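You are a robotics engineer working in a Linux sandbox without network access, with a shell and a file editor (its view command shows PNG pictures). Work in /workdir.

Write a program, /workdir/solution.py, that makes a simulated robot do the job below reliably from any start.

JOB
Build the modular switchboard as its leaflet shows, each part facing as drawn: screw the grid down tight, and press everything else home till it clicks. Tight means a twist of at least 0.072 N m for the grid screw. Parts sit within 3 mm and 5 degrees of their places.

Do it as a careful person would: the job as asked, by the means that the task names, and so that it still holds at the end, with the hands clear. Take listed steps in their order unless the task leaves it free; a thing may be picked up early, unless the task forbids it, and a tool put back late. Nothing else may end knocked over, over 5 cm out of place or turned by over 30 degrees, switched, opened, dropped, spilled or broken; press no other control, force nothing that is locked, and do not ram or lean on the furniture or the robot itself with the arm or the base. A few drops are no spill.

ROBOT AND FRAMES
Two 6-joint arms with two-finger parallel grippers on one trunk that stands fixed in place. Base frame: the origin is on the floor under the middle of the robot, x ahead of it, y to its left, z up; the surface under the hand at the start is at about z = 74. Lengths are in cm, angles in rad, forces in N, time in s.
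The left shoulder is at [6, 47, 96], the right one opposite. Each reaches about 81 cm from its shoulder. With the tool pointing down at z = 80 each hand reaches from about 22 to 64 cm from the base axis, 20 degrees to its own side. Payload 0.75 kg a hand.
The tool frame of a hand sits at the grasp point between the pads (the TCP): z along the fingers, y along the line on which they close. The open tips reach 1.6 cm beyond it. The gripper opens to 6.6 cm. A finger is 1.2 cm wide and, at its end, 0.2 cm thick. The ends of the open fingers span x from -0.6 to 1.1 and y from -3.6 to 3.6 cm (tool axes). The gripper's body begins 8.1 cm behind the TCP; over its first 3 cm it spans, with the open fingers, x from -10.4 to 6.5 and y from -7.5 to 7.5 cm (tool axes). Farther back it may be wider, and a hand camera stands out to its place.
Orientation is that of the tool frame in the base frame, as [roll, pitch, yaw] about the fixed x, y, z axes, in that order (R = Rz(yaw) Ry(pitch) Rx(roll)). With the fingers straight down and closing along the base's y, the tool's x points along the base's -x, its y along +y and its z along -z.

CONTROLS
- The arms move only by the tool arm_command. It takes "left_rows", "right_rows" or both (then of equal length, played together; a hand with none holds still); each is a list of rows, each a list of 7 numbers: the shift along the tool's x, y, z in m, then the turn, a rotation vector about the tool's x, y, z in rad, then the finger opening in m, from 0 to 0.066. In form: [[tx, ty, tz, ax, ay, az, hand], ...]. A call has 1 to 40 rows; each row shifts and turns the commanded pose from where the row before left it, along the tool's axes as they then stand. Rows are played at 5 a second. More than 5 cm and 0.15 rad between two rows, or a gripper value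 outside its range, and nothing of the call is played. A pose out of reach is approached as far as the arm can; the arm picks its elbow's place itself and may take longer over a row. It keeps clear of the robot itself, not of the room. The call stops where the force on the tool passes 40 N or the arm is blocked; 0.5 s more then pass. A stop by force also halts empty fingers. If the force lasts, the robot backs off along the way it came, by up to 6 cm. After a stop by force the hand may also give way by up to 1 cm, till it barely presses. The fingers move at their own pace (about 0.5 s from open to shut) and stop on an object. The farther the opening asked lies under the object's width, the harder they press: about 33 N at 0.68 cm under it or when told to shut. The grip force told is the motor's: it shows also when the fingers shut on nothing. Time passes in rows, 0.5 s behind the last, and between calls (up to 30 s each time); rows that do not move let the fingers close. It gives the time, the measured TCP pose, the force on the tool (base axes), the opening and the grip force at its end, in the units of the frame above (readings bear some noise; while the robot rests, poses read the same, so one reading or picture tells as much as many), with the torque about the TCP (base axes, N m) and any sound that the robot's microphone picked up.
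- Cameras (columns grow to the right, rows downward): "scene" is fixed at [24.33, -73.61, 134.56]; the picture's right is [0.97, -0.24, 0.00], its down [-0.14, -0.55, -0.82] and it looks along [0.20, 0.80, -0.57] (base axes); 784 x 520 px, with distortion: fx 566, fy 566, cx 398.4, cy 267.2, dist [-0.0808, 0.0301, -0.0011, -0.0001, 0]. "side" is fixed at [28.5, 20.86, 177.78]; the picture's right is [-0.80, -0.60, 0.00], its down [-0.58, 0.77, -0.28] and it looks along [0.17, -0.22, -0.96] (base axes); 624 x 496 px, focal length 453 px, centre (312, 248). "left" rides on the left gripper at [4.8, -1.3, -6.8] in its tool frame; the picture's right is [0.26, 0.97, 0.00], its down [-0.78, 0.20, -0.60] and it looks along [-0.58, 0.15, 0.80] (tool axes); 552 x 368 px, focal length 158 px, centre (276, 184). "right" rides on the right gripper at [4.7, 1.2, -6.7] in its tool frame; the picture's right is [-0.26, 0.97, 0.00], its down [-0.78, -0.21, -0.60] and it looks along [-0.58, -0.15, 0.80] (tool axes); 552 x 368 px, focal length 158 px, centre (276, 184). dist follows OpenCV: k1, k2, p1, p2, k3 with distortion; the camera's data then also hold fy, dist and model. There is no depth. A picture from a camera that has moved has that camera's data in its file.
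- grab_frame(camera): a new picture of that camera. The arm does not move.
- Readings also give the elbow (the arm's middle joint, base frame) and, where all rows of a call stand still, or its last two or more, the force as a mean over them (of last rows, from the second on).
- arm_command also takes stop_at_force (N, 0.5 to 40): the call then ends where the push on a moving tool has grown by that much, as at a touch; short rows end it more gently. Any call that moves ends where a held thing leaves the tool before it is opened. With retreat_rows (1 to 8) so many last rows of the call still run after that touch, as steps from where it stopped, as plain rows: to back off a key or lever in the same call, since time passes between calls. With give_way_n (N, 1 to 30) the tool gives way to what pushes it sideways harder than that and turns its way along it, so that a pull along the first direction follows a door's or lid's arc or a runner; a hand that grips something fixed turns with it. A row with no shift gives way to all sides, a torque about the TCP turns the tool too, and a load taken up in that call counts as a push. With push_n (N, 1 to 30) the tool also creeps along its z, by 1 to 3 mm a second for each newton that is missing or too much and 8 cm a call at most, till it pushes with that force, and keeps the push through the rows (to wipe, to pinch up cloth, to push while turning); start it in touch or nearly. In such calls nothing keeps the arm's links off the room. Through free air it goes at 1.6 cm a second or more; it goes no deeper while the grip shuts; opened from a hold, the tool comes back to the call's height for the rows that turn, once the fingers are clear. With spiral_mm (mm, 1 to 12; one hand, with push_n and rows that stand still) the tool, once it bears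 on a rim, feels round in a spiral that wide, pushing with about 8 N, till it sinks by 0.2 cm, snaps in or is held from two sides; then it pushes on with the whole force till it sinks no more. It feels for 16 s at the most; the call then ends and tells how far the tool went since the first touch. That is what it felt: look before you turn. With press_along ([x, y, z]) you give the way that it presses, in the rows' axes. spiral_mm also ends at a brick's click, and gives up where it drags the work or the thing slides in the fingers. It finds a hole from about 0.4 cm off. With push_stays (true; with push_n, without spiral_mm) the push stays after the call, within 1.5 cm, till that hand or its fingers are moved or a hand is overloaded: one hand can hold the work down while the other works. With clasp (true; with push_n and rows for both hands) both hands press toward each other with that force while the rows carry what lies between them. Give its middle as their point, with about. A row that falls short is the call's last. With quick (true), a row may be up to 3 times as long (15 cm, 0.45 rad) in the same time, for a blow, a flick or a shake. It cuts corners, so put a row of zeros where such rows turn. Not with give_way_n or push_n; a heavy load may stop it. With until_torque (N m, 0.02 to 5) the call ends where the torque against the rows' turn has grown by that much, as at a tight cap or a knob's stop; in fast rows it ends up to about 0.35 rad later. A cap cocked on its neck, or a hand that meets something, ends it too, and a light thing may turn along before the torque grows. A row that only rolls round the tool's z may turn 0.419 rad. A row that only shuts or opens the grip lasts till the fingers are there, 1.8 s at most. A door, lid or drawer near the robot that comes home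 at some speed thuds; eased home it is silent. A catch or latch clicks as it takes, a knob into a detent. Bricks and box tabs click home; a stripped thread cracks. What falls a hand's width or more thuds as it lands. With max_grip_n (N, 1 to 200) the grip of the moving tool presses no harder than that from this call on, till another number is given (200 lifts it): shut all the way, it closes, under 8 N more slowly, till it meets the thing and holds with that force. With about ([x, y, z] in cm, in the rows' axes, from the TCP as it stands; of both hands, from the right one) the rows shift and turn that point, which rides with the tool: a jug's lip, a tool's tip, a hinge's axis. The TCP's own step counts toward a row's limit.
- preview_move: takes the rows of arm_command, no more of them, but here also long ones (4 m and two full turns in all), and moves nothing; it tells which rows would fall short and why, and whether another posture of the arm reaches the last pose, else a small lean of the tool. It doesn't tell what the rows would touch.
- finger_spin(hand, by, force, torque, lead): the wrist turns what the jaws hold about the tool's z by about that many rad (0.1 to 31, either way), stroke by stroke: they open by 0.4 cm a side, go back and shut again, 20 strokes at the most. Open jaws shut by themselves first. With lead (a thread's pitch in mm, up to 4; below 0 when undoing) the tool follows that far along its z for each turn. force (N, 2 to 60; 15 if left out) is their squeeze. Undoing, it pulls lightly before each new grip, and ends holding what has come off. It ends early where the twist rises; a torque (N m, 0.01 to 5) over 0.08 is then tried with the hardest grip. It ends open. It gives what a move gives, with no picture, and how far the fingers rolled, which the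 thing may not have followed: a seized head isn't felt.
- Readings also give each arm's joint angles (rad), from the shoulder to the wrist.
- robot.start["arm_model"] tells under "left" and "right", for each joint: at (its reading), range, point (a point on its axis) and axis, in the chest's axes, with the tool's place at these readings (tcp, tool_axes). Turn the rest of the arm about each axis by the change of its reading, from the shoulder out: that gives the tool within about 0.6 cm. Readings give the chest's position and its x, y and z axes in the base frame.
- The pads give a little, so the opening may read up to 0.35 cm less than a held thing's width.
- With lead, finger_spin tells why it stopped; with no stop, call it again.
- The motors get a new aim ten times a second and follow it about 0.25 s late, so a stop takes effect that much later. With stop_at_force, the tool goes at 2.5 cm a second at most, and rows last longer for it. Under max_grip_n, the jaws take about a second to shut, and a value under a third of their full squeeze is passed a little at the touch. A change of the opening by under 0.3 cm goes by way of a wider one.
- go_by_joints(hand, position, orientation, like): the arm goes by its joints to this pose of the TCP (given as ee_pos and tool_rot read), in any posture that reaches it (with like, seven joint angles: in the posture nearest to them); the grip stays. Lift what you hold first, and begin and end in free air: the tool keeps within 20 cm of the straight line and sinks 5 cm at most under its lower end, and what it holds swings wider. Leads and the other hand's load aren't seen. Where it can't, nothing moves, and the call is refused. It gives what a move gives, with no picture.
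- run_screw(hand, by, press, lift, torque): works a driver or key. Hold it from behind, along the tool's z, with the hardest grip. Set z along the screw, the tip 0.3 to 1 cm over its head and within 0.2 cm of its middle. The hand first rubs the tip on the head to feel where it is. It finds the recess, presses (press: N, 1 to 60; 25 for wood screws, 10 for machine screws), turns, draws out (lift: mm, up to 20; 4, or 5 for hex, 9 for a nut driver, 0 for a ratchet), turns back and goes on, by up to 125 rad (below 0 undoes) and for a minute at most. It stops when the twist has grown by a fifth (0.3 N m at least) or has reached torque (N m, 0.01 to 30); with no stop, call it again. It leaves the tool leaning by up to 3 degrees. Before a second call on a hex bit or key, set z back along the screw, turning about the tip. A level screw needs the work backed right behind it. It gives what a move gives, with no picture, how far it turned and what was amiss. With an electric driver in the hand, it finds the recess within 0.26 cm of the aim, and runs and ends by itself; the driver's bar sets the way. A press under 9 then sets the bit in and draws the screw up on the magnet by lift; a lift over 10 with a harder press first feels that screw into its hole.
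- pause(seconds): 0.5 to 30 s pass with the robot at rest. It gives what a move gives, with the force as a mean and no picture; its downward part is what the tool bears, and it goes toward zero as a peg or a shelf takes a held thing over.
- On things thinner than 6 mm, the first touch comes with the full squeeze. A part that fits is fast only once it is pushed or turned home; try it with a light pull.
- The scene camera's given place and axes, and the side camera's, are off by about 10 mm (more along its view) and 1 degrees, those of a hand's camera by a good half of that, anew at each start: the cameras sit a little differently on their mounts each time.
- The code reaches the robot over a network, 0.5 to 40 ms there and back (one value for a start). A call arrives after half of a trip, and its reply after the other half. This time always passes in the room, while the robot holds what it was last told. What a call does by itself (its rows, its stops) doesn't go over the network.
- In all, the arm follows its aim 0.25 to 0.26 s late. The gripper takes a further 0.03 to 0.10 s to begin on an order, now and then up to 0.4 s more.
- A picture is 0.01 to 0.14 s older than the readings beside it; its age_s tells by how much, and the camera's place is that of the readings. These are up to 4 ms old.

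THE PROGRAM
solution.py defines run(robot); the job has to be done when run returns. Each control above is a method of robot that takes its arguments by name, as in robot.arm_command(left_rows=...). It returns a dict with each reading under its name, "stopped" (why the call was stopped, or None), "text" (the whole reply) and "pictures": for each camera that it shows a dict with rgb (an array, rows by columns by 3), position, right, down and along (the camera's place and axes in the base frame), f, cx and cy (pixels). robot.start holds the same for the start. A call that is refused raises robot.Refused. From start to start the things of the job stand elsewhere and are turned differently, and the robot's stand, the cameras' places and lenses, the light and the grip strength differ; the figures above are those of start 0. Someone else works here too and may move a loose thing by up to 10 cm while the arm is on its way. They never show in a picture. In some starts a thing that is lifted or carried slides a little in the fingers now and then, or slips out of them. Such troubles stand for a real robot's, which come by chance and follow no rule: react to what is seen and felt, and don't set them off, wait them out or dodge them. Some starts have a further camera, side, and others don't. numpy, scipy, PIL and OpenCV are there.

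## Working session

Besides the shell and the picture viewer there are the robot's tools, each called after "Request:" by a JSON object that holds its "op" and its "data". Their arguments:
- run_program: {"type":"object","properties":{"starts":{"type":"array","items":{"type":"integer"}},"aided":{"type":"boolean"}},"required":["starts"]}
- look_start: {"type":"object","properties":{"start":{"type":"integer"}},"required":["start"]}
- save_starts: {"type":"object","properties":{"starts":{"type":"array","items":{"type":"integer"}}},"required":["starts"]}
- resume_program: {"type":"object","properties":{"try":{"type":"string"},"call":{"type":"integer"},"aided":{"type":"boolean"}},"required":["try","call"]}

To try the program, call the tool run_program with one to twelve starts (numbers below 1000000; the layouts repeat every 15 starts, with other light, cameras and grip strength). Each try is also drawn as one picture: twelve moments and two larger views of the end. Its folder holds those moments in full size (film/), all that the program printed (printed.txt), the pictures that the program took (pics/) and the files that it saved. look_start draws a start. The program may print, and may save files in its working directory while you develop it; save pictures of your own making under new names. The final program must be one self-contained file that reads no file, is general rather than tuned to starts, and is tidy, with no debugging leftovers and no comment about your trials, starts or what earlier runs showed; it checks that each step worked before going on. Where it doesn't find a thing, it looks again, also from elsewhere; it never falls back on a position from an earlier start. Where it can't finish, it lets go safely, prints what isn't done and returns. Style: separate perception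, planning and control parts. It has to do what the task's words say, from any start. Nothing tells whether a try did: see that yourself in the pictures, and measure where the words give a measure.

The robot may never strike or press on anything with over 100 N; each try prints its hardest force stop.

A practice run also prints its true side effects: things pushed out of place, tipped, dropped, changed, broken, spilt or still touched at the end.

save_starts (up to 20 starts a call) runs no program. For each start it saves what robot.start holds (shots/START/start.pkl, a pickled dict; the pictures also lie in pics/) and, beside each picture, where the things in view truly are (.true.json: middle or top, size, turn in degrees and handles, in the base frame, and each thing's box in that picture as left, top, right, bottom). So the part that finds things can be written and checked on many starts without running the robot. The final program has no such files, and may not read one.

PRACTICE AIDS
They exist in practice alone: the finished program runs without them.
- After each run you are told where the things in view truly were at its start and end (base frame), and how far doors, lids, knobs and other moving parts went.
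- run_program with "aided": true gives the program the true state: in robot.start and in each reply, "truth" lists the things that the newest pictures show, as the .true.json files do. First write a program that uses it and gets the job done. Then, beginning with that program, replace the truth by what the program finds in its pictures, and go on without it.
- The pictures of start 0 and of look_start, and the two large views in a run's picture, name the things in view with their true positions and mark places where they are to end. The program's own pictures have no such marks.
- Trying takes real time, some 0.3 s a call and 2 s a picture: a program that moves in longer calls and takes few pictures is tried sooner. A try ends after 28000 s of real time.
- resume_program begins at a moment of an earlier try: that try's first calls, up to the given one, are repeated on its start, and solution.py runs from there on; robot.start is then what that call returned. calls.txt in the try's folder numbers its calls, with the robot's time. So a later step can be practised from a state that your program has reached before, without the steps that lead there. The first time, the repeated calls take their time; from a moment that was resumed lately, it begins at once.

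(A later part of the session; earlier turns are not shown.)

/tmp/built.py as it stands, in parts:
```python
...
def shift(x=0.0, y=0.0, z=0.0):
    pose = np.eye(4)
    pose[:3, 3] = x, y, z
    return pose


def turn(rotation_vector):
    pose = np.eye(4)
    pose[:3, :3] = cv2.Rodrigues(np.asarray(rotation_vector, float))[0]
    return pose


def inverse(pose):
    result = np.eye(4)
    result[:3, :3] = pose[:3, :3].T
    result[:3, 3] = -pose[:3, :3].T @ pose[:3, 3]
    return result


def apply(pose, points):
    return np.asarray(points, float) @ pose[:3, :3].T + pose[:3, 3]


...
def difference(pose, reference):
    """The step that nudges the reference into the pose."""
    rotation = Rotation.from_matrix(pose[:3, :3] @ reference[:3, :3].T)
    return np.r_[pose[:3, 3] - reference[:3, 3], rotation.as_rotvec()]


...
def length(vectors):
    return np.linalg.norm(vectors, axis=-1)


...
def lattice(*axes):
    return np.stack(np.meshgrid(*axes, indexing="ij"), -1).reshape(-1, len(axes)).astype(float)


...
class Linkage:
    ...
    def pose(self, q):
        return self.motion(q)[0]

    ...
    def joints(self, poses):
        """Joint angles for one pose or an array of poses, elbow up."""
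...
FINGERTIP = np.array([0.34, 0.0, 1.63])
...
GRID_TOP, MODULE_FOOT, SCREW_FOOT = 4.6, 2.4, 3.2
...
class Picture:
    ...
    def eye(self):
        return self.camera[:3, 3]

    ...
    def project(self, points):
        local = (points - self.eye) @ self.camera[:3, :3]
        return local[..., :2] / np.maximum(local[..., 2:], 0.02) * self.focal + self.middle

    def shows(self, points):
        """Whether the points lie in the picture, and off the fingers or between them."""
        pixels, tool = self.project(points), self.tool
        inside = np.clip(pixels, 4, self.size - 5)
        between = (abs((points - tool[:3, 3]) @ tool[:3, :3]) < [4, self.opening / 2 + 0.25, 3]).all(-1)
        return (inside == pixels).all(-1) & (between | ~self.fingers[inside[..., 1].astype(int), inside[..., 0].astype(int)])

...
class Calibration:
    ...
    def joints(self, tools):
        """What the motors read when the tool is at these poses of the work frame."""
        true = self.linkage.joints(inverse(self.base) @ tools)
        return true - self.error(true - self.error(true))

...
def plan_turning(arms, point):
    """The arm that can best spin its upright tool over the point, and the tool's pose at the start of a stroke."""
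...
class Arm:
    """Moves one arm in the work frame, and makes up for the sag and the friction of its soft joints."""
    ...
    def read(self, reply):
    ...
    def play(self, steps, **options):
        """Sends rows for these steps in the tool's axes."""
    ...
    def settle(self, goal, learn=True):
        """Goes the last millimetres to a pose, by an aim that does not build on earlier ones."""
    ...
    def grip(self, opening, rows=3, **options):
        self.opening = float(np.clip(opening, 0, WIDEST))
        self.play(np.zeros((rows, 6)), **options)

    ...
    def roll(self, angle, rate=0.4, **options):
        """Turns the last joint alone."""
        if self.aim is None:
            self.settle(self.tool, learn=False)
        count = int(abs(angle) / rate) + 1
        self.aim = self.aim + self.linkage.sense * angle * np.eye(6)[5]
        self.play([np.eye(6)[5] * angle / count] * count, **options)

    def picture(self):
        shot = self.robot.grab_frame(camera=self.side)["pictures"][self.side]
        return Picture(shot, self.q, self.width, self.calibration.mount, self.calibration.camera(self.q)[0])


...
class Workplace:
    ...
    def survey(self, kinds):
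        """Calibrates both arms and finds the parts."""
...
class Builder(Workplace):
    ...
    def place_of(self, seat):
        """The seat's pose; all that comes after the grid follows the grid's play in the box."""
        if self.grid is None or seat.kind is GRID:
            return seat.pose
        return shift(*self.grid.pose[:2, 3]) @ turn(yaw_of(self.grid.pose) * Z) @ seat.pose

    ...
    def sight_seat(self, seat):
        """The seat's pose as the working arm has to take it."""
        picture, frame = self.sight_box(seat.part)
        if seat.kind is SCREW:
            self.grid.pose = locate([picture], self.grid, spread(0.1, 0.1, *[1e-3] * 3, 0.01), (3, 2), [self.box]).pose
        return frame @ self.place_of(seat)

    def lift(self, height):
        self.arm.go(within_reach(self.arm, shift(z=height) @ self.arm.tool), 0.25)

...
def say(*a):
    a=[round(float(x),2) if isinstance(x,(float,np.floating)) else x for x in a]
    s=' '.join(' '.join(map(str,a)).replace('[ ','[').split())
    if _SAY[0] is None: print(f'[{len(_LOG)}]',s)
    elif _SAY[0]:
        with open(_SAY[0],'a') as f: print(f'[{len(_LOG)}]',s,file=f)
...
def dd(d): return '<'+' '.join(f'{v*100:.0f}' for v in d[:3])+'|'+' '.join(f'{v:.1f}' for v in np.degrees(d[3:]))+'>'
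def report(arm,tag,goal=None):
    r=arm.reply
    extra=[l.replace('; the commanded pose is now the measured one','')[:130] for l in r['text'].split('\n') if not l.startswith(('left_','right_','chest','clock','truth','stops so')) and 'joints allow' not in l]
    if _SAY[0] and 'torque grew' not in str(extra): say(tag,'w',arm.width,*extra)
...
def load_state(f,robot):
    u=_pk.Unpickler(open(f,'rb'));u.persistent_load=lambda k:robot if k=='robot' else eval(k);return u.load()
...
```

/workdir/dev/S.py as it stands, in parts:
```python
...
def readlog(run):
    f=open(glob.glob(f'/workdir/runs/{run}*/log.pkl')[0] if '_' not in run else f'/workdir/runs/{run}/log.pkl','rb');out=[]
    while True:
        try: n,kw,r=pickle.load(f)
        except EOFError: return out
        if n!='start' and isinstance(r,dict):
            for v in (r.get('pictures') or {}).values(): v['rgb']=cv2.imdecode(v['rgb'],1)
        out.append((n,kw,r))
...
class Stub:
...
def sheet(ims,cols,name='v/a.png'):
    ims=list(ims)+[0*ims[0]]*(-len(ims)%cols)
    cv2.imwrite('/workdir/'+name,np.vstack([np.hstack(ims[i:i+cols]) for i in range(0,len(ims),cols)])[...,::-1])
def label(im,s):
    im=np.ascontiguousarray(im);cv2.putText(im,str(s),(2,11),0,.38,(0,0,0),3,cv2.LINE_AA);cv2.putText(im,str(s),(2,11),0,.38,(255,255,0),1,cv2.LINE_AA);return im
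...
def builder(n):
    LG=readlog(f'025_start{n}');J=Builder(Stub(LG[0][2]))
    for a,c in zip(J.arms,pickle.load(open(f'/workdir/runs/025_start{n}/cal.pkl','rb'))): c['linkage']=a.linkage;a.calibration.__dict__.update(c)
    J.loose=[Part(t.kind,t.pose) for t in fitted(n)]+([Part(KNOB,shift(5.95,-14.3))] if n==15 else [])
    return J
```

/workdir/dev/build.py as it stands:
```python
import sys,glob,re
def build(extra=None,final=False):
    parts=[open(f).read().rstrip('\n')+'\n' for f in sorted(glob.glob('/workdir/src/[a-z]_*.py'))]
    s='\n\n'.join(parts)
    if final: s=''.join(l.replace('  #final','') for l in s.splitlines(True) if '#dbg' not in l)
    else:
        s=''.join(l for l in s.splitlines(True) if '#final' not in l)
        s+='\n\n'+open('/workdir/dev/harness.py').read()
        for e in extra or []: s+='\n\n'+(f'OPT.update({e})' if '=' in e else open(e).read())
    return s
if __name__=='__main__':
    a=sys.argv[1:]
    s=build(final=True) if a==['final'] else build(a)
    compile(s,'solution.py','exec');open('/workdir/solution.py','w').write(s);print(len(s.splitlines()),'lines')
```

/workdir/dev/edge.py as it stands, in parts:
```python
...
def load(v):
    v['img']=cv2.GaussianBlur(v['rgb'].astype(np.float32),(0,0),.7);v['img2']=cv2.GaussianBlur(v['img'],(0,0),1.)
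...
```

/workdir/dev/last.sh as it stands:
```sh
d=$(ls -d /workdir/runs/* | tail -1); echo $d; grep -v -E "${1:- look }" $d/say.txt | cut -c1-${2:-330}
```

View /workdir/v/a.png

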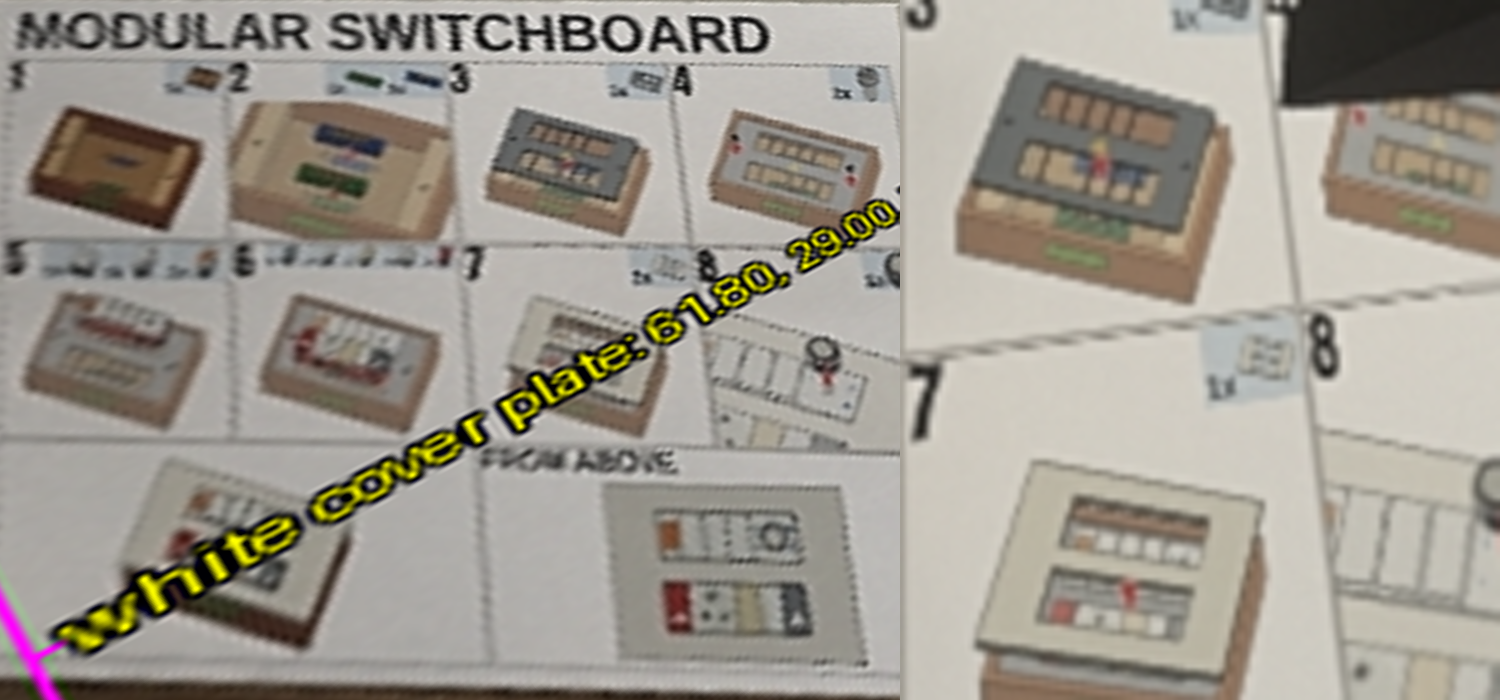

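```bash
cd /workdir && cat > dev/x8.py <<'EOF'
def experiment(robot):
    J=load_state('/workdir/runs/030_start21/state4.pkl',robot);arm=J.arms[1];J.arm=arm
    for a in J.arms: a.read(robot.start);a.aim=None
    seat=J.seats[3];place=J.place_of(seat)
    def t6(): return float(-Rotation.from_euler('xyz',arm.reply['right_tool_rot']).as_matrix()[:,2]@arm.reply['right_ft_torque'])
    def yaw():
        arm.picture();return [t['yaw'] for t in robot.truth if 'screw' in t['name']][:1]
    _,start=plan_turning([arm],[*place[:2,3],GRID_TOP]);start=inverse(place)@start
    arm.grip(1.4);J.lift(1.3);say(yaw())
    arm.roll(-2-arm.q[5])
    for T in (.06,.04,.025):
        q=arm.q[5];arm.roll(1.2,.41,until_torque=T);say('air',T,arm.q[5]-q,bool(arm.stopped))
    def grab(q6):
        arm.roll(q6-arm.q[5]);S=start@turn((q6+2.6)*Z)
        arm.settle(shift(z=1.15)@J.sight_seat(seat)@S);goal=shift(z=.1)@J.sight_seat(seat)@S@shift(-.2)
        for _ in range(6):
            arm.settle(goal,learn=False);d=difference(arm.tool,goal)
            if length(d[:2])<.1 and abs(d[2])<.04: break
        arm.grip(0,4);say('GRIP',dd(d),'w',arm.width,arm.force,arm.reply['right_grip_force'],[t['yaw'] for t in robot.truth if 'screw' in t['name']][:1])
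    for Ts in ((.08,.08,.08),(.1,.1,.1),(.12,.12,.1),(.15,.12,.1),(.2,.1,.08)):
        grab(-2.4)
        for T in Ts:
            q=arm.q[5];arm.play([np.eye(6)[5]*.41]*3,until_torque=T);say(' ',T,arm.q[5]-q,str(arm.stopped)[:100],t6(),'w',arm.width,arm.force[2])
        arm.grip(1.4);J.lift(1.3)
    for T in (.08,.1,.15):
        grab(-1.5)
        arm.read(robot.finger_spin(hand='right',by=1.5,force=60,torque=T,lead=.7));arm.aim=None;report(arm,'spin');say(arm.reply['text'][-500:])
        arm.grip(1.4);J.lift(1.3)
    say(yaw())
EOF
python3 dev/build.py dev/x8.py
```

```text
1959 lines
```

Request:
{"op": "resume_program", "data": {"try": "032_start21", "call": 620, "aided": true}}

```text
start 21: the program ran to its end; ended at 956 s after 99 calls; force stops 0; side effects: none; picture: runs/034_start21/film.png
truly, at the start (base frame, cm): grey module grid middle [36.2, 24.0, 77.6], turned -90.0 degrees; blue neutral bar middle [53.6, -17.1, 75.9], turned -177.0 degrees; green earth bar middle [57.2, -23.5, 75.9], turned -90.0 degrees; amber indicator module middle [31.3, -40.6, 76.9], turned -34.0 degrees; white rocker switch middle [33.7, -18.2, 76.9], turned 67.0 degrees; white rocker switch middle [40.0, -32.4, 76.9], turned -90.0 degrees; white rocker switch middle [29.9, -27.0, 76.9], turned 85.0 degrees; fan regulator middle [48.8, -39.3, 77.4], turned 155.0 degrees; red power switch middle [32.5, -32.4, 76.9], turned -90.0 degrees; socket module middle [49.0, -31.3, 76.9], turned 24.0 degrees; cream blank module middle [37.1, -26.5, 76.9], turned -30.0 degrees; white rocker switch middle [52.2, -22.0, 76.9], turned 146.0 degrees; grey bell push middle [46.1, -22.3, 76.9], turned -11.0 degrees; white cover plate middle [51.8, 24.0,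 77.7], turned -90.0 degrees; black regulator knob middle [55.7, -39.5, 75.9], turned 90.0 degrees; wooden wall box middle [40.2, -3.0, 77.7], turned -90.0 degrees
truly, at the end (base frame, cm): grey module grid middle [40.1, -3.0, 79.5], turned -90.0 degrees; blue neutral bar middle [43.1, -3.1, 76.5], turned -90.0 degrees; green earth bar middle [37.1, -3.1, 76.5], turned -89.0 degrees; grid screw middle [40.1, -12.1, 79.3], turned 91.0 degrees; amber indicator module middle [31.3, -40.6, 76.9], turned -34.0 degrees; white rocker switch middle [33.7, -18.2, 76.9], turned 67.0 degrees; white rocker switch middle [40.0, -32.4, 76.9], turned -90.0 degrees; white rocker switch middle [29.9, -27.0, 76.9], turned 85.0 degrees; fan regulator middle [48.8, -39.3, 77.4], turned 155.0 degrees; red power switch middle [32.5, -32.4, 76.9], turned -90.0 degrees; socket module middle [49.0, -31.3, 76.9], turned 24.0 degrees; cream blank module middle [37.1, -26.5, 76.9], turned -30.0 degrees; white rocker switch middle [52.2, -22.0, 76.9], turned 144.0 degrees; grey bell push middle [46.1, -22.3, 76.9], turned -11.0 degrees; white cover plate middle [51.8, 24.0, 77.7], turned -90.0 degrees; black regulator knob middle [55.7, -39.5, 75.9], turned 90.0 degrees
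```

```bash
cd /workdir; sh dev/last.sh " look " 600
```

```text
/workdir/runs/034_start21
[4] [102.0]
[6] air 0.06 1.19 False
[7] air 0.04 1.2 False
[8] air 0.03 1.2 False
[14] GRIP <2 -6 -1|0.1 -0.1 -0.2> w 0.78 [-1.3 -0.9 5.3] 32.9 [102.0]
[15] 0.08 1.21 None 0.07 w 0.78 0.3
[16] 0.08 1.23 None 0.07 w 0.77 5.6
[17] 0.08 1.23 None 0.12 w 0.79 5.7
[28] GRIP <-3 -2 -2|-0.0 0.1 -0.1> w 0.74 [-0.3 -0.4 -0.2] 32.9 [100.0]
[29] 0.1 1.22 None 0.06 w 0.75 -1.6
[30] 0.1 1.24 None -0.05 w 0.75 0.0
[31] 0.1 1.22 None 0.06 w 0.73 -0.5
[39] GRIP <7 -3 0|0.1 -0.3 -0.1> w 0.79 [-0.2 -0.4 4.7] 32.9 [100.0]
[40] 0.12 1.22 None 0.09 w 0.78 0.2
[41] 0.12 1.23 None 0.1 w 0.78 3.7
[42] 0.1 1.23 None 0.05 w 0.79 3.4
[50] GRIP <5 -2 -1|-0.2 -0.0 0.2> w 0.75 [-1. -2.3 8.1] 32.8 [99.0]
[51] 0.15 1.21 None 0.11 w 0.75 5.3
[52] 0.12 1.23 None 0.07 w 0.75 5.3
[53] 0.1 1.22 None 0.11 w 0.75 4.7
[62] GRIP <-2 2 1|0.2 0.0 -0.0> w 0.74 [2.2 2.8 -0.4] 32.6 [99.0]
[63] 0.2 1.22 None 0.05 w 0.75 -3.7
[64] 0.1 1.23 None 0.04 w 0.75 0.0
[65] 0.08 1.23 None 0.03 w 0.73 0.2
[74] GRIP <-5 -6 -4|0.0 0.0 -0.1> w 0.74 [3.9 4.9 0.5] 33.2 [101.0]
[75] ! w 1.43 fingers rolled: 0.0 strokes: 2 stopped: the twist at the wrist rose to the torque asked for
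[75] spin w 1.43 fingers rolled: 0.0 strokes: 2 stopped: the twist at the wrist rose to the torque asked for
[75] 1.49] right_tool_rot: [3.136, -0.014, -0.967] right_contact_force: [-0.8, -0.9, -0.5] right_mean force: [-0.63, -0.94, -0.2] right_ft_torque: [0.07, -0.02, -0.05] right_width: 1.43 right_grip_force: 0.0 right_joint angles: [0.805, 0.653, 0.0, 1.431, -0.016, 1.066, -1.363] right_elbow: [21.9, -30.51, 116.18] chest position: [-0.01, -0.0, 96.0] chest axes: [[1.0, 0.0, 0.0], [0.0, 1.0, 0.0], [0.0, 0.0, 1.0]] fingers rolled: 0.0 strokes: 2 stopped: the twist at the wrist rose to the torque asked for
[84] GRIP <7 -3 0|0.1 -0.2 0.2> w 0.77 [0.4 -0.6 5.2] 33.2 [101.0]
[85] spin w 1.47 fingers rolled: 1.501 strokes: 2
[85] 4] left_elbow: [4.3, 46.98, 126.5] right_ee_pos: [40.07, -12.03, 81.39] right_tool_rot: [-3.122, -0.009, -2.328] right_contact_force: [1.8, 0.7, 2.6] right_mean force: [1.74, 1.6, 2.83] right_ft_torque: [0.03, -0.01, 0.0] right_width: 1.47 right_grip_force: 0.1 right_joint angles: [0.806, 0.653, 0.0, 1.435, -0.021, 1.063, 0.003] right_elbow: [21.91, -30.41, 116.22] chest position: [-0.01, -0.0, 96.0] chest axes: [[1.0, 0.0, 0.0], [0.0, 1.0, 0.0], [0.0, 0.0, 1.0]] fingers rolled: 1.501 strokes: 2
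[94] GRIP <3 -3 2|-0.1 -0.1 -0.2> w 0.77 [-1.5 -2.4 5.7] 32.5 [95.0]
[95] spin w 1.48 fingers rolled: 1.501 strokes: 2
[95] 4] left_elbow: [4.3, 46.98, 126.5] right_ee_pos: [39.98, -11.97, 81.4] right_tool_rot: [-3.129, -0.014, -2.337] right_contact_force: [-0.5, 0.3, 1.8] right_mean force: [0.6, 0.27, 1.4] right_ft_torque: [0.06, -0.07, -0.01] right_width: 1.48 right_grip_force: 0.0 right_joint angles: [0.805, 0.654, 0.0, 1.431, -0.014, 1.07, 0.005] right_elbow: [21.91, -30.41, 116.19] chest position: [-0.01, -0.0, 96.0] chest axes: [[1.0, 0.0, 0.0], [0.0, 1.0, 0.0], [0.0, 0.0, 1.0]] fingers rolled: 1.501 strokes: 2
[99] [91.0]
[99] END clock 956.0 real 263.38 cpu 1.32
```

```bash
cd /workdir && cat > dev/t13.py <<'EOF'
from dev.S import *
ims=[]
for n in SETS[:8]:
    P=survey(n)[0];c=np.array([15.3,1,1.5])
    P=[p for p in P if p.shows(np.array([[15.3,-9,1.5],[15.3,10,1.5],c])).all()]
    P.sort(key=lambda p:length(p.eye-c))
    for p in P[:1]:
        g=lattice(np.arange(19.3,11.3,-.04),np.arange(13,-13,-.04),[1.5]).reshape(200,650,3)
        ims.append(label(cv2.remap(p.raw,p.project(g).astype(np.float32),None,cv2.INTER_CUBIC),f'{n} {p.eye}'))
sheet(ims,2)
J=builder(21);L=J.arms[0].linkage;print(L.upper,L.fore,L.hand,L.shoulder,L.low,L.high,L.crank)
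names=set()
for f in glob.glob('shots/*/pics/*.true.json'): names|={t['name'] for t in json.load(open(f))['things']}
print(names)
EOF
python3 -m dev.t13
```

```text
30.589231765443213 29.992389034553415 19.97281652646917 [ 5.99 47.   96.  ] [-3.05 -1.82  0.03 -3.05 -1.83 -3.05] [3.05 1.22 3.11 3.05 2.2  3.05] 0.19593719467990622
{'fan regulator', 'blue neutral bar', 'red power switch', 'cream blank module', 'grey bell push', 'wooden wall box', 'grey module grid', 'white cover plate', 'grid screw', 'green earth bar', 'black regulator knob', 'amber indicator module', 'socket module', 'white rocker switch', 'staircase test panel'}
```

View /workdir/v/a.png

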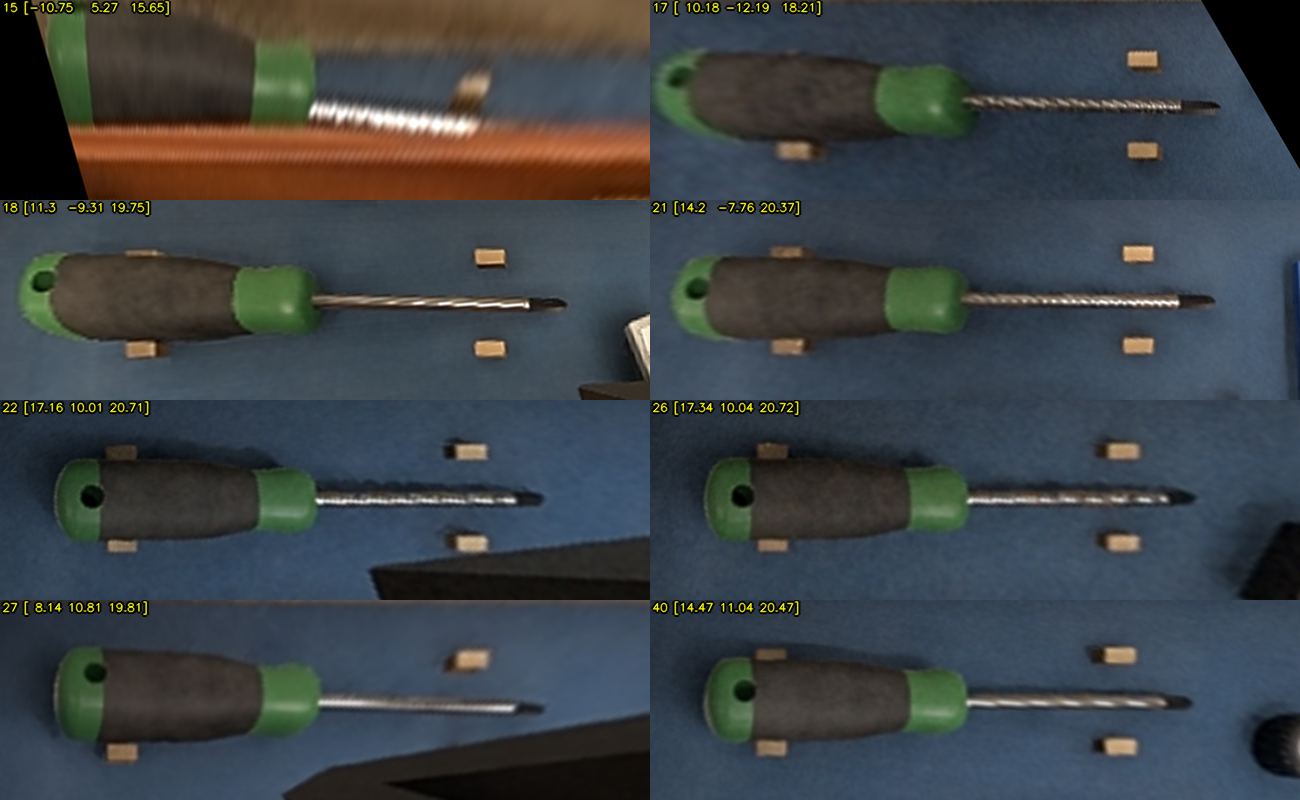

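```bash
cd /workdir && cat > dev/t14.py <<'EOF'
from dev.S import *
for run in sys.argv[1:]:
    LG=readlog(run);print(run);line=''
    q=None
    for i,(n,kw,r) in enumerate(LG):
        if isinstance(r,str): continue
        if n=='grab_frame':
            s=[t for t in r.get('truth') or [] if 'screw' in t['name']]
            if s and line: print(line,'->',s[0]['yaw'],s[0]['foot_top_z'][0]);line=''
            continue
        rows=np.array(kw.get('right_rows',[[0]*7]))
        if n=='arm_command' and abs(rows[:,5].sum())>.05 and rows[0,6]==0:
            t6=float(-Rotation.from_euler('xyz',r['right_tool_rot']).as_matrix()[:,2]@r['right_ft_torque'])
            line+=f" [{r['right_joint angles'][6]-q:.2f} T{kw.get('until_torque','')}{'!' if r['stopped'] else ''} {t6:.2f} F{r['right_contact_force'][2]:.0f}]"
        q=r['right_joint angles'][6]
EOF
python3 -m dev.t14 031_start21 032_start21 | cut -c1-200 | paste -sd' ' | fold -w 3000
```

```text
031_start21  [0.40 T0.08 0.03 F7] -> -122.0 78.4  [0.39 T0.095 0.06 F1] -> -144.0 78.5  [0.39 T0.095 0.08 F3] -> -166.0 78.4  [0.39 T0.11 0.02 F1] -> 172.0 78.4  [0.39 T0.13 0.11 F2] -> 152.0 78.4  [0.38 T0.095 0.03 F0] -> 151.0 78.4 032_start21  [0.38 T0.08 0.12 F3] -> 145.0 78.4  [0.40 T0.08 0.15 F0] -> 137.0 78.4  [0.40 T0.08 0.11 F1] -> 134.0 78.4  [0.40 T0.08 0.12 F1] -> 126.0 78.4  [0.04 T0.08! -0.09 F2] -> 126.0 78.4  [0.38 T0.09 0.04 F-1] -> 126.0 78.4  [0.39 T0.09 0.08 F-0] -> 125.0 78.4  [0.40 T0.1 0.07 F2] -> 125.0 78.4  [0.40 T0.09 0.06 F-0] -> 125.0 78.4  [0.39 T0.1 0.06 F-0] -> 125.0 78.4  [0.40 T0.11 0.13 F-2] -> 125.0 78.4  [0.41 T0.12 0.03 F-4] -> 125.0 78.4  [0.40 T1 0.02 F-5] -> 125.0 78.4  [0.39 T0.09 0.07 F4] -> 119.0 78.4  [0.40 T0.1 0.06 F6] -> 116.0 78.4  [0.40 T0.11 0.11 F2] -> 113.0 78.4  [0.40 T0.12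 0.09 F3] -> 109.0 78.4  [0.40 T1 0.14 F5] -> 106.0 78.4  [0.39 T0.09 0.06 F0] -> 104.0 78.4  [0.40 T0.1 0.07 F0] -> 103.0 78.4  [0.40 T0.11 0.09 F-1] -> 103.0 78.4  [0.40 T0.12 0.08 F0] -> 103.0 78.4  [0.40 T1 0.15 F1] -> 103.0 78.4  [0.05 T0.09! -0.13 F1] -> 104.0 78.4  [0.38 T0.1 0.11 F2] -> 102.0 78.4  [0.40 T0.11 0.09 F-2] -> 102.0 78.4  [0.39 T0.12 0.01 F-4] -> 102.0 78.4  [0.40 T1 0.05 F-0] -> 102.0 78.4
```

```bash
cd /workdir && cat > dev/x9.py <<'EOF'
def experiment(robot):
    J=load_state('/workdir/runs/030_start21/state4.pkl',robot);arm=J.arms[1];J.arm=arm
    for a in J.arms: a.read(robot.start);a.aim=None
    seat=J.seats[3];place=J.place_of(seat);rng=np.random.default_rng(1)
    def t6(): return float(-Rotation.from_euler('xyz',arm.reply['right_tool_rot']).as_matrix()[:,2]@arm.reply['right_ft_torque'])
    _,start=plan_turning([arm],[*place[:2,3],GRID_TOP]);start=inverse(place)@start
    start=min((start@turn(a*Z) for a in np.arange(1,4.2,.02)),key=lambda T:abs(T[1,1]))@turn(-.15*Z)
    arm.grip(1.4);J.lift(1.3)
    arm.roll(arm.calibration.joints(place@start)[5]-arm.q[5]);arm.settle(shift(z=1.15)@J.sight_seat(seat)@start)
    o=[]
    for i in range(10): arm.roll(.04);o.append(t6())
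    say('air',np.array(o),np.mean(o)*100)
    arm.settle(shift(z=.5)@J.sight_seat(seat)@start);S=J.sight_seat(seat)@start
    for k in range(40):
        goal=shift(z=rng.uniform(-.1,.18))@S@shift(-rng.uniform(-.05,.65))
        for _ in range(3):
            arm.settle(goal,learn=False);d=difference(arm.tool,goal)
            if length(d[:2])<.1: break
        p=apply(inverse(arm.tool)@S,FINGERTIP*Z)-FINGERTIP*Z;f0=arm.force[2]
        arm.grip(0,3);w=arm.width;t0=t6();o=[];e=[];fz=[];q0=arm.q[5]
        for i in range(6): arm.roll(.06);o.append(t6());e.append(q0+.06*(i+1)-arm.q[5]);fz.append(arm.force[2])
        p2=apply(inverse(arm.tool)@S,FINGERTIP*Z)-FINGERTIP*Z
        say('G',p,p2[2],'w',w,arm.width,'F',round(f0),round(np.mean(fz)),'t',round(t0*100),np.round(np.array(o)*100).astype(int),'mean',round(np.mean(o)*100,1),'lag',round(np.mean(e)*1000))
        arm.grip(1.4)
    J.lift(1.3)
EOF
python3 dev/build.py dev/x9.py
```

```text
1955 lines
```

Request:
{"op": "resume_program", "data": {"try": "032_start21", "call": 620}}

```text
start 21: the program ran to its end; ended at 1172 s after 395 calls; force stops 0; side effects: none; picture: runs/035_start21/film.png
truly, at the start (base frame, cm): grey module grid middle [36.2, 24.0, 77.6], turned -90.0 degrees; blue neutral bar middle [53.6, -17.1, 75.9], turned -177.0 degrees; green earth bar middle [57.2, -23.5, 75.9], turned -90.0 degrees; amber indicator module middle [31.3, -40.6, 76.9], turned -34.0 degrees; white rocker switch middle [33.7, -18.2, 76.9], turned 67.0 degrees; white rocker switch middle [40.0, -32.4, 76.9], turned -90.0 degrees; white rocker switch middle [29.9, -27.0, 76.9], turned 85.0 degrees; fan regulator middle [48.8, -39.3, 77.4], turned 155.0 degrees; red power switch middle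 [32.5, -32.4, 76.9], turned -90.0 degrees; socket module middle [49.0, -31.3, 76.9], turned 24.0 degrees; cream blank module middle [37.1, -26.5, 76.9], turned -30.0 degrees; white rocker switch middle [52.2, -22.0, 76.9], turned 146.0 degrees; grey bell push middle [46.1, -22.3, 76.9], turned -11.0 degrees; white cover plate middle [51.8, 24.0, 77.7], turned -90.0 degrees; black regulator knob middle [55.7, -39.5, 75.9], turned 90.0 degrees; wooden wall box middle [40.2, -3.0, 77.7], turned -90.0 degrees
truly, at the end (base frame, cm): grey module grid middle [40.1, -3.0, 79.5], turned -91.0 degrees; blue neutral bar middle [43.1, -3.1, 76.5], turned -91.0 degrees; green earth bar middle [37.1, -3.0, 76.5], turned -90.0 degrees; grid screw middle [40.0, -12.1, 79.3], turned 87.0 degrees; grid screw middle [50.8, -13.8, 76.1], turned -27.0 degrees; amber indicator module middle [31.3, -40.6, 76.9], turned -34.0 degrees; white rocker switch middle [33.7, -18.2, 76.9], turned 67.0 degrees; white rocker switch middle [40.0, -32.4, 76.9], turned -90.0 degrees; white rocker switch middle [29.9, -27.0, 76.9], turned 85.0 degrees; fan regulator middle [48.8, -39.3, 77.4], turned 155.0 degrees; red power switch middle [32.5, -32.4, 76.9], turned -90.0 degrees; socket module middle [49.0, -31.3, 76.9], turned 24.0 degrees; cream blank module middle [37.1, -26.5, 76.9], turned -30.0 degrees; white rocker switch middle [52.2, -22.0, 76.9], turned 144.0 degrees; grey bell push middle [46.1, -22.3, 76.9], turned -11.0 degrees; white cover plate middle [51.7, 24.0, 77.7], turned -90.0 degrees
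```

```bash
cd /workdir; sh dev/last.sh " look " 200
```

```text
/workdir/runs/035_start21
[16] air [-0.03 -0.01 0.01 -0.05 0.04 -0.04 -0.04 0. 0.07 -0.02] -0.7
[27] G [0.6 0. 0.06] 0.09 w 0.79 0.74 F 1 1 t 1 [13 2 12 14 6 12] mean 9.7 lag 15
[36] G [0.58 0.04 0.01] 0.13 w 0.79 0.73 F -2 0 t -3 [8 6 6 9 0 7] mean 6.0 lag 16
[46] G [0.3 0.05 0.07] 0.13 w 0.76 0.73 F -2 0 t 3 [8 8 5 2 1 5] mean 4.9 lag 11
[55] G [0.26 -0.04 0.16] 0.15 w 0.78 0.73 F 0 1 t -6 [2 12 5 3 8 3] mean 5.5 lag 13
[64] G [-0.03 -0.01 0.07] 0.16 w 0.76 0.73 F -3 0 t 3 [7 10 8 6 6 10] mean 7.8 lag 11
[73] G [0.36 0.01 0.1 ] 0.15 w 0.76 0.73 F 0 1 t 1 [7 11 7 4 6 1] mean 6.0 lag 14
[82] G [0.53 0.07 0.05] 0.04 w 0.78 0.77 F 2 2 t -7 [2 2 6 11 11 10] mean 7.0 lag 18
[92] G [0.33 -0.04 0.05] 0.03 w 0.79 0.77 F 2 2 t -2 [9 6 8 4 4 12] mean 7.2 lag 8
[101] G [0.16 0.05 0.04] 0.12 w 0.79 0.73 F -2 0 t -2 [8 9 5 9 -2 8] mean 6.2 lag 13
[110] G [0.07 0.04 0.03] 0.03 w 0.79 0.76 F 3 5 t -4 [9 0 8 10 13 10] mean 8.3 lag 16
[119] G [0.08 0.03 0.07] 0.16 w 0.76 0.73 F -2 -1 t 0 [10 7 7 3 5 6] mean 6.3 lag 15
[128] G [0.68 -0.05 0.03] 0.15 w 0.77 0.66 F 2 3 t -4 [9 6 1 1 1 2] mean 3.3 lag 12
[137] G [0.51 0.01 0.14] 0.18 w 0.78 0.73 F -3 -1 t 3 [10 9 8 6 6 6] mean 7.6 lag 14
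[146] G [0.16 -0.05 0.03] 0.07 w 0.79 0.76 F 0 0 t 0 [7 3 2 0 8 5] mean 4.1 lag 18
[157] G [0.63 0.02 0.04] 0.06 w 0.79 0.76 F 3 0 t -5 [0 6 10 9 12 11] mean 7.9 lag 19
[166] G [0.03 -0.05 0.09] 0.18 w 0.76 0.73 F -3 0 t -3 [7 11 13 8 10 3] mean 8.6 lag 13
[175] G [0.53 -0.05 0.04] 0.06 w 0.79 0.75 F 1 1 t -1 [9 9 5 6 15 2] mean 7.6 lag 15
[184] G [0.53 -0. 0.08] 0.14 w 0.76 0.73 F -2 0 t -2 [12 9 10 7 6 3] mean 8.0 lag 19
[195] G [0.45 -0.07 0.02] 0.03 w 0.79 0.78 F 6 5 t -9 [8 10 5 10 12 11] mean 9.3 lag 18
[205] G [0.01 -0.01 0.04] 0.06 w 0.79 0.78 F -2 0 t 3 [14 9 7 11 8 10] mean 9.9 lag 15
[214] G [0.55 -0. 0.14] 0.15 w 0.77 0.74 F 1 1 t -2 [5 11 6 12 11 7] mean 8.6 lag 21
[223] G [0.13 -0.04 0.07] 0.17 w 0.76 0.74 F -2 0 t 2 [10 15 16 13 9 8] mean 11.7 lag 16
[232] G [0.35 -0.03 0.15] 0.16 w 0.78 0.74 F 0 0 t 0 [3 7 11 5 7 8] mean 6.8 lag 16
[241] G [0.44 0. 0.02] 0.02 w 0.79 0.78 F 2 2 t -5 [3 14 -4 7 8 9] mean 6.2 lag 16
[252] G [0.52 0.14 0.04] 0.06 w 0.79 0.78 F 5 1 t -1 [12 10 8 8 7 7] mean 8.7 lag 16
[262] G [0.46 -0.01 0.06] 0.17 w 0.76 0.74 F -3 0 t -4 [0 15 11 7 12 10] mean 9.3 lag 17
[271] G [0.57 -0.03 0.03] 0.05 w 0.79 0.78 F 2 4 t 2 [15 11 7 7 7 8] mean 9.1 lag 23
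[281] G [0.05 0.09 0.03] 0.03 w 0.78 0.78 F 1 0 t -1 [8 4 8 4 10 5] mean 6.5 lag 14
[290] G [0.6 -0.04 0.11] 0.16 w 0.74 0.69 F 0 0 t 0 [10 -3 12 12 9 6] mean 7.6 lag 12
[299] G [0.27 -0.03 0.18] 0.2 w 0.74 0.74 F -1 0 t 2 [8 10 14 12 6 6] mean 9.5 lag 16
[308] G [-0.02 -0.02 0.04] 0.03 w 0.77 0.77 F 7 6 t 1 [13 9 13 14 6 4] mean 9.9 lag 16
[317] G [0.47 -0.02 0.05] 0.06 w 0.79 0.77 F 1 0 t -3 [4 5 12 6 11 13] mean 8.3 lag 18
[326] G [0.21 0.03 0.06] 0.17 w 0.75 0.74 F -2 -1 t 6 [10 8 10 10 14 13] mean 10.8 lag 22
[337] G [0.37 0.16 0.03] 0.04 w 0.79 0.77 F 1 0 t -1 [6 11 3 8 4 11] mean 7.2 lag 16
[347] G [0.68 -0.05 0.12] 0.14 w 0.74 0.72 F -2 0 t -1 [4 4 12 19 12 14] mean 10.9 lag 15
[356] G [0.33 -0.05 0.02] 0.06 w 0.79 0.77 F -2 0 t 2 [11 10 8 8 6 5] mean 8.0 lag 16
[366] G [0.29 -0.07 0.13] 0.15 w 0.74 0.74 F 1 1 t 3 [4 6 9 7 9 6] mean 6.8 lag 7
[375] G [-0.07 -0.03 0.08] 0.15 w 0.75 0.74 F -2 0 t 1 [12 11 7 11 12 9] mean 10.2 lag 14
[384] G [0.63 -0.05 0.12] 0.14 w 0.74 0.7 F 1 1 t 3 [3 4 7 13 10 7] mean 7.4 lag 17
[393] G [0.52 -0.05 0.16] 0.31 w 0.74 0.75 F -4 -1 t 1 [7 6 5 1 0 0] mean 3.0 lag 11
[395] END clock 1171.6 real 734.94 cpu 1.35
```

```bash
cd /workdir && cat > dev/t15.py <<'EOF'
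from dev.S import *
for run in ['025_start15','025_start17','025_start18','025_start21','025_start22','025_start26','025_start27','025_start40','027_start21','035_start21']:
    LG=readlog(run);A={s:Arm(Stub(LG[0][2] if 'arm_model' in LG[0][2] and LG[0][2].get('pictures') and 'left' in LG[0][2]['pictures'] else readlog('025_start21')[0][2]),s,[]) for s in('left','right')};D={s:[] for s in A};g=0
    for n,kw,r in LG:
        if isinstance(r,str) or n=='grab_frame': continue
        for s,a in A.items():
            q=a.q;a.read(r);g=max(g,r[s+'_grip_force'])
            t6=float(-a.linkage.pose(a.q)[:3,2]@r[s+'_ft_torque']);d=(a.q[5]-q[5])*a.linkage.sense
            if abs(d)>.02 and r[s+'_grip_force']<5: D[s].append((np.sign(d),t6))
    o=''
    for s in A:
        d=np.array(D[s]).reshape(-1,2)
        if len(d)>5: o+=f' {s} n{len(d)} +{d[d[:,0]>0,1].mean():.3f} -{d[d[:,0]<0,1].mean():.3f} sd{d[d[:,0]<0,1].std():.3f}'
    print(run,o,g)
EOF
python3 -m dev.t15 2>&1 | grep -v '!' | tail -12
cat > dev/x10.py <<'EOF'
def experiment(robot):
    J=load_state('/workdir/runs/030_start21/state4.pkl',robot);arm=J.arms[1];J.arm=arm
    for a in J.arms: a.read(robot.start);a.aim=None
    seat=J.seats[3];place=J.place_of(seat)
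    def t6(): return float(-Rotation.from_euler('xyz',arm.reply['right_tool_rot']).as_matrix()[:,2]@arm.reply['right_ft_torque'])
    def yaw():
        arm.picture();return [t['yaw'] for t in robot.truth if 'screw' in t['name']][:1]
    _,start=plan_turning([arm],[*place[:2,3],GRID_TOP]);start=inverse(place)@start
    arm.grip(1.4);J.lift(1.3);say(yaw())
    def grab(q6,z=.15):
        arm.roll(q6-arm.q[5]);S=start@turn((q6+2.6)*Z)
        arm.settle(shift(z=1.15)@J.sight_seat(seat)@S);goal=shift(z=z)@J.sight_seat(seat)@S@shift(-.1)
        for _ in range(6):
            arm.settle(goal,learn=False);d=difference(arm.tool,goal)
            if length(d[:2])<.08 and abs(d[2])<.05: break
        arm.grip(0,4);say('GRIP',dd(d),'w',arm.width,arm.force)
    def steps(n,a):
        for k in range(n):
            o=[];e=[]
            for i in range(8): arm.roll(a);o.append(t6());e.append(arm.aim[5]-arm.q[5])
            say(' ',np.round(np.array(o)*100).astype(int),'mean',np.mean(o)*100,'lag',np.mean(e)*1000,'w',arm.width,arm.force[2],yaw())
    grab(0.3);arm.roll(-2.5);say(yaw());arm.grip(1.4);J.lift(1.3)
    for k in range(3):
        grab(-1.2);steps(5,.06);arm.grip(1.4);J.lift(1.3)
EOF
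python3 dev/build.py dev/x10.py
```

```text
025_start15  left n20 +-0.005 -0.000 sd0.016 right n23 +0.001 -0.007 sd0.021 0.3
025_start17  left n18 +0.000 --0.013 sd0.030 right n25 +0.008 --0.005 sd0.020 0.3
025_start18  left n20 +0.010 --0.014 sd0.021 right n24 +0.004 --0.011 sd0.030 0.2
025_start21  left n21 +0.021 --0.007 sd0.031 right n24 +0.004 -0.001 sd0.027 0.2
025_start22  left n22 +0.008 -0.008 sd0.029 right n26 +-0.001 --0.014 sd0.023 0.2
025_start26  left n19 +-0.010 -0.001 sd0.034 right n25 +0.008 --0.014 sd0.032 0.2
025_start27  left n21 +-0.001 --0.003 sd0.027 right n24 +0.004 --0.004 sd0.025 0.2
025_start40  left n20 +0.004 -0.007 sd0.030 right n24 +0.000 --0.012 sd0.028 0.2
027_start21  left n21 +0.003 --0.006 sd0.031 right n40 +-0.011 --0.079 sd0.194 33.5
035_start21  right n52 +-0.007 --0.017 sd0.034 33.8
1954 lines
```

Request:
{"op": "resume_program", "data": {"try": "030_start21", "call": 366, "aided": true}}

```text
start 21: the program ran to its end; ended at 647 s after 177 calls; force stops 0; side effects: none; picture: runs/036_start21/film.png
truly, at the start (base frame, cm): grey module grid middle [36.2, 24.0, 77.6], turned -90.0 degrees; blue neutral bar middle [53.6, -17.1, 75.9], turned -177.0 degrees; green earth bar middle [57.2, -23.5, 75.9], turned -90.0 degrees; amber indicator module middle [31.3, -40.6, 76.9], turned -34.0 degrees; white rocker switch middle [33.7, -18.2, 76.9], turned 67.0 degrees; white rocker switch middle [40.0, -32.4, 76.9], turned -90.0 degrees; white rocker switch middle [29.9, -27.0, 76.9], turned 85.0 degrees; fan regulator middle [48.8, -39.3, 77.4], turned 155.0 degrees; red power switch middle [32.5, -32.4, 76.9], turned -90.0 degrees; socket module middle [49.0, -31.3, 76.9], turned 24.0 degrees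; cream blank module middle [37.1, -26.5, 76.9], turned -30.0 degrees; white rocker switch middle [52.2, -22.0, 76.9], turned 146.0 degrees; grey bell push middle [46.1, -22.3, 76.9], turned -11.0 degrees; white cover plate middle [51.8, 24.0, 77.7], turned -90.0 degrees; black regulator knob middle [55.7, -39.5, 75.9], turned 90.0 degrees; wooden wall box middle [40.2, -3.0, 77.7], turned -90.0 degrees
truly, at the end (base frame, cm): grey module grid middle [40.2, -2.8, 79.5], turned -91.0 degrees; blue neutral bar middle [43.2, -2.9, 76.5], turned -91.0 degrees; green earth bar middle [37.2, -2.9, 76.5], turned -90.0 degrees; grid screw middle [40.1, -11.9, 79.3], turned 144.0 degrees; amber indicator module middle [31.3, -40.6, 76.9], turned -34.0 degrees; white rocker switch middle [33.7, -18.2, 76.9], turned 67.0 degrees; white rocker switch middle [40.0, -32.4, 76.9], turned -90.0 degrees; white rocker switch middle [29.9, -27.0, 76.9], turned 85.0 degrees; fan regulator middle [48.8, -39.3, 77.4], turned 155.0 degrees; red power switch middle [32.5, -32.4, 76.9], turned -90.0 degrees; socket module middle [49.0, -31.3, 76.9], turned 24.0 degrees; cream blank module middle [37.1, -26.5, 76.9], turned -30.0 degrees; white rocker switch middle [52.3, -22.0, 76.9], turned 144.0 degrees; grey bell push middle [46.1, -22.3, 76.9], turned -11.0 degrees; white cover plate middle [51.8, 24.0, 77.7], turned -90.0 degrees; black regulator knob middle [55.7, -39.5, 75.9], turned 90.0 degrees
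```

```bash
cd /workdir; sh dev/last.sh " look " 200
```

```text
/workdir/runs/036_start21
[4] [-85.0]
[10] GRIP <-1 1 -2|-0.1 0.2 -0.4> w 0.78 [-2.9 -3.8 4.9]
[12] [58.0]
[22] GRIP <-3 3 4|0.0 0.1 0.1> w 0.73 [3.1 4.2 0.5]
[31] [4 2 8 0 0 6 -5 -2] mean 1.74 lag 6.3 w 0.73 -0.6 [30.0]
[40] [2 -3 5 1 6 4 4 8] mean 3.32 lag 7.32 w 0.76 -4.0 [1.0]
[49] [1 4 9 4 3 4 4 5] mean 4.12 lag 5.33 w 0.76 -2.8 [-28.0]
[58] [7 4 4 3 3 1 4 3] mean 3.43 lag 6.49 w 0.75 -4.1 [-57.0]
[67] [5 -1 -1 2 3 4 3 -1] mean 1.56 lag 5.65 w 0.75 -3.5 [-85.0]
[76] GRIP <3 -6 0|-0.0 0.1 -0.1> w 0.74 [-0.4 -0.8 -0.4]
[85] [0 2 3 2 1 3 0 -1] mean 1.36 lag 7.98 w 0.74 0.1 [-113.0]
[94] [-2 1 1 1 1 1 -2 2] mean 0.63 lag 5.45 w 0.74 0.3 [-141.0]
[103] [0 1 -4 -3 0 3 -2 -1] mean -0.52 lag 2.91 w 0.74 0.4 [-169.0]
[112] [-4 1 8 -3 2 3 2 1] mean 1.25 lag 6.4 w 0.74 1.2 [163.0]
[121] [3 12 6 7 4 14 5 3] mean 6.53 lag 8.92 w 0.78 -0.4 [151.0]
[130] GRIP <1 -3 -4|-0.2 -0.0 -0.1> w 0.79 [3.5 2.5 -1.1]
[139] [6 12 11 7 9 8 7 8] mean 8.35 lag 14.54 w 0.73 0.0 [149.0]
[148] [13 14 10 9 12 12 9 6] mean 10.55 lag 15.71 w 0.78 0.3 [147.0]
[157] [11 9 9 7 7 6 8 12] mean 8.49 lag 13.55 w 0.74 -0.1 [145.0]
[166] [14 13 10 8 9 8 8 2] mean 8.72 lag 12.92 w 0.73 -2.6 [144.0]
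[175] [1 9 4 11 14 7 5 5] mean 6.71 lag 7.15 w 0.75 -3.5 [144.0]
[177] END clock 647.4 real 314.47 cpu 1.2
```

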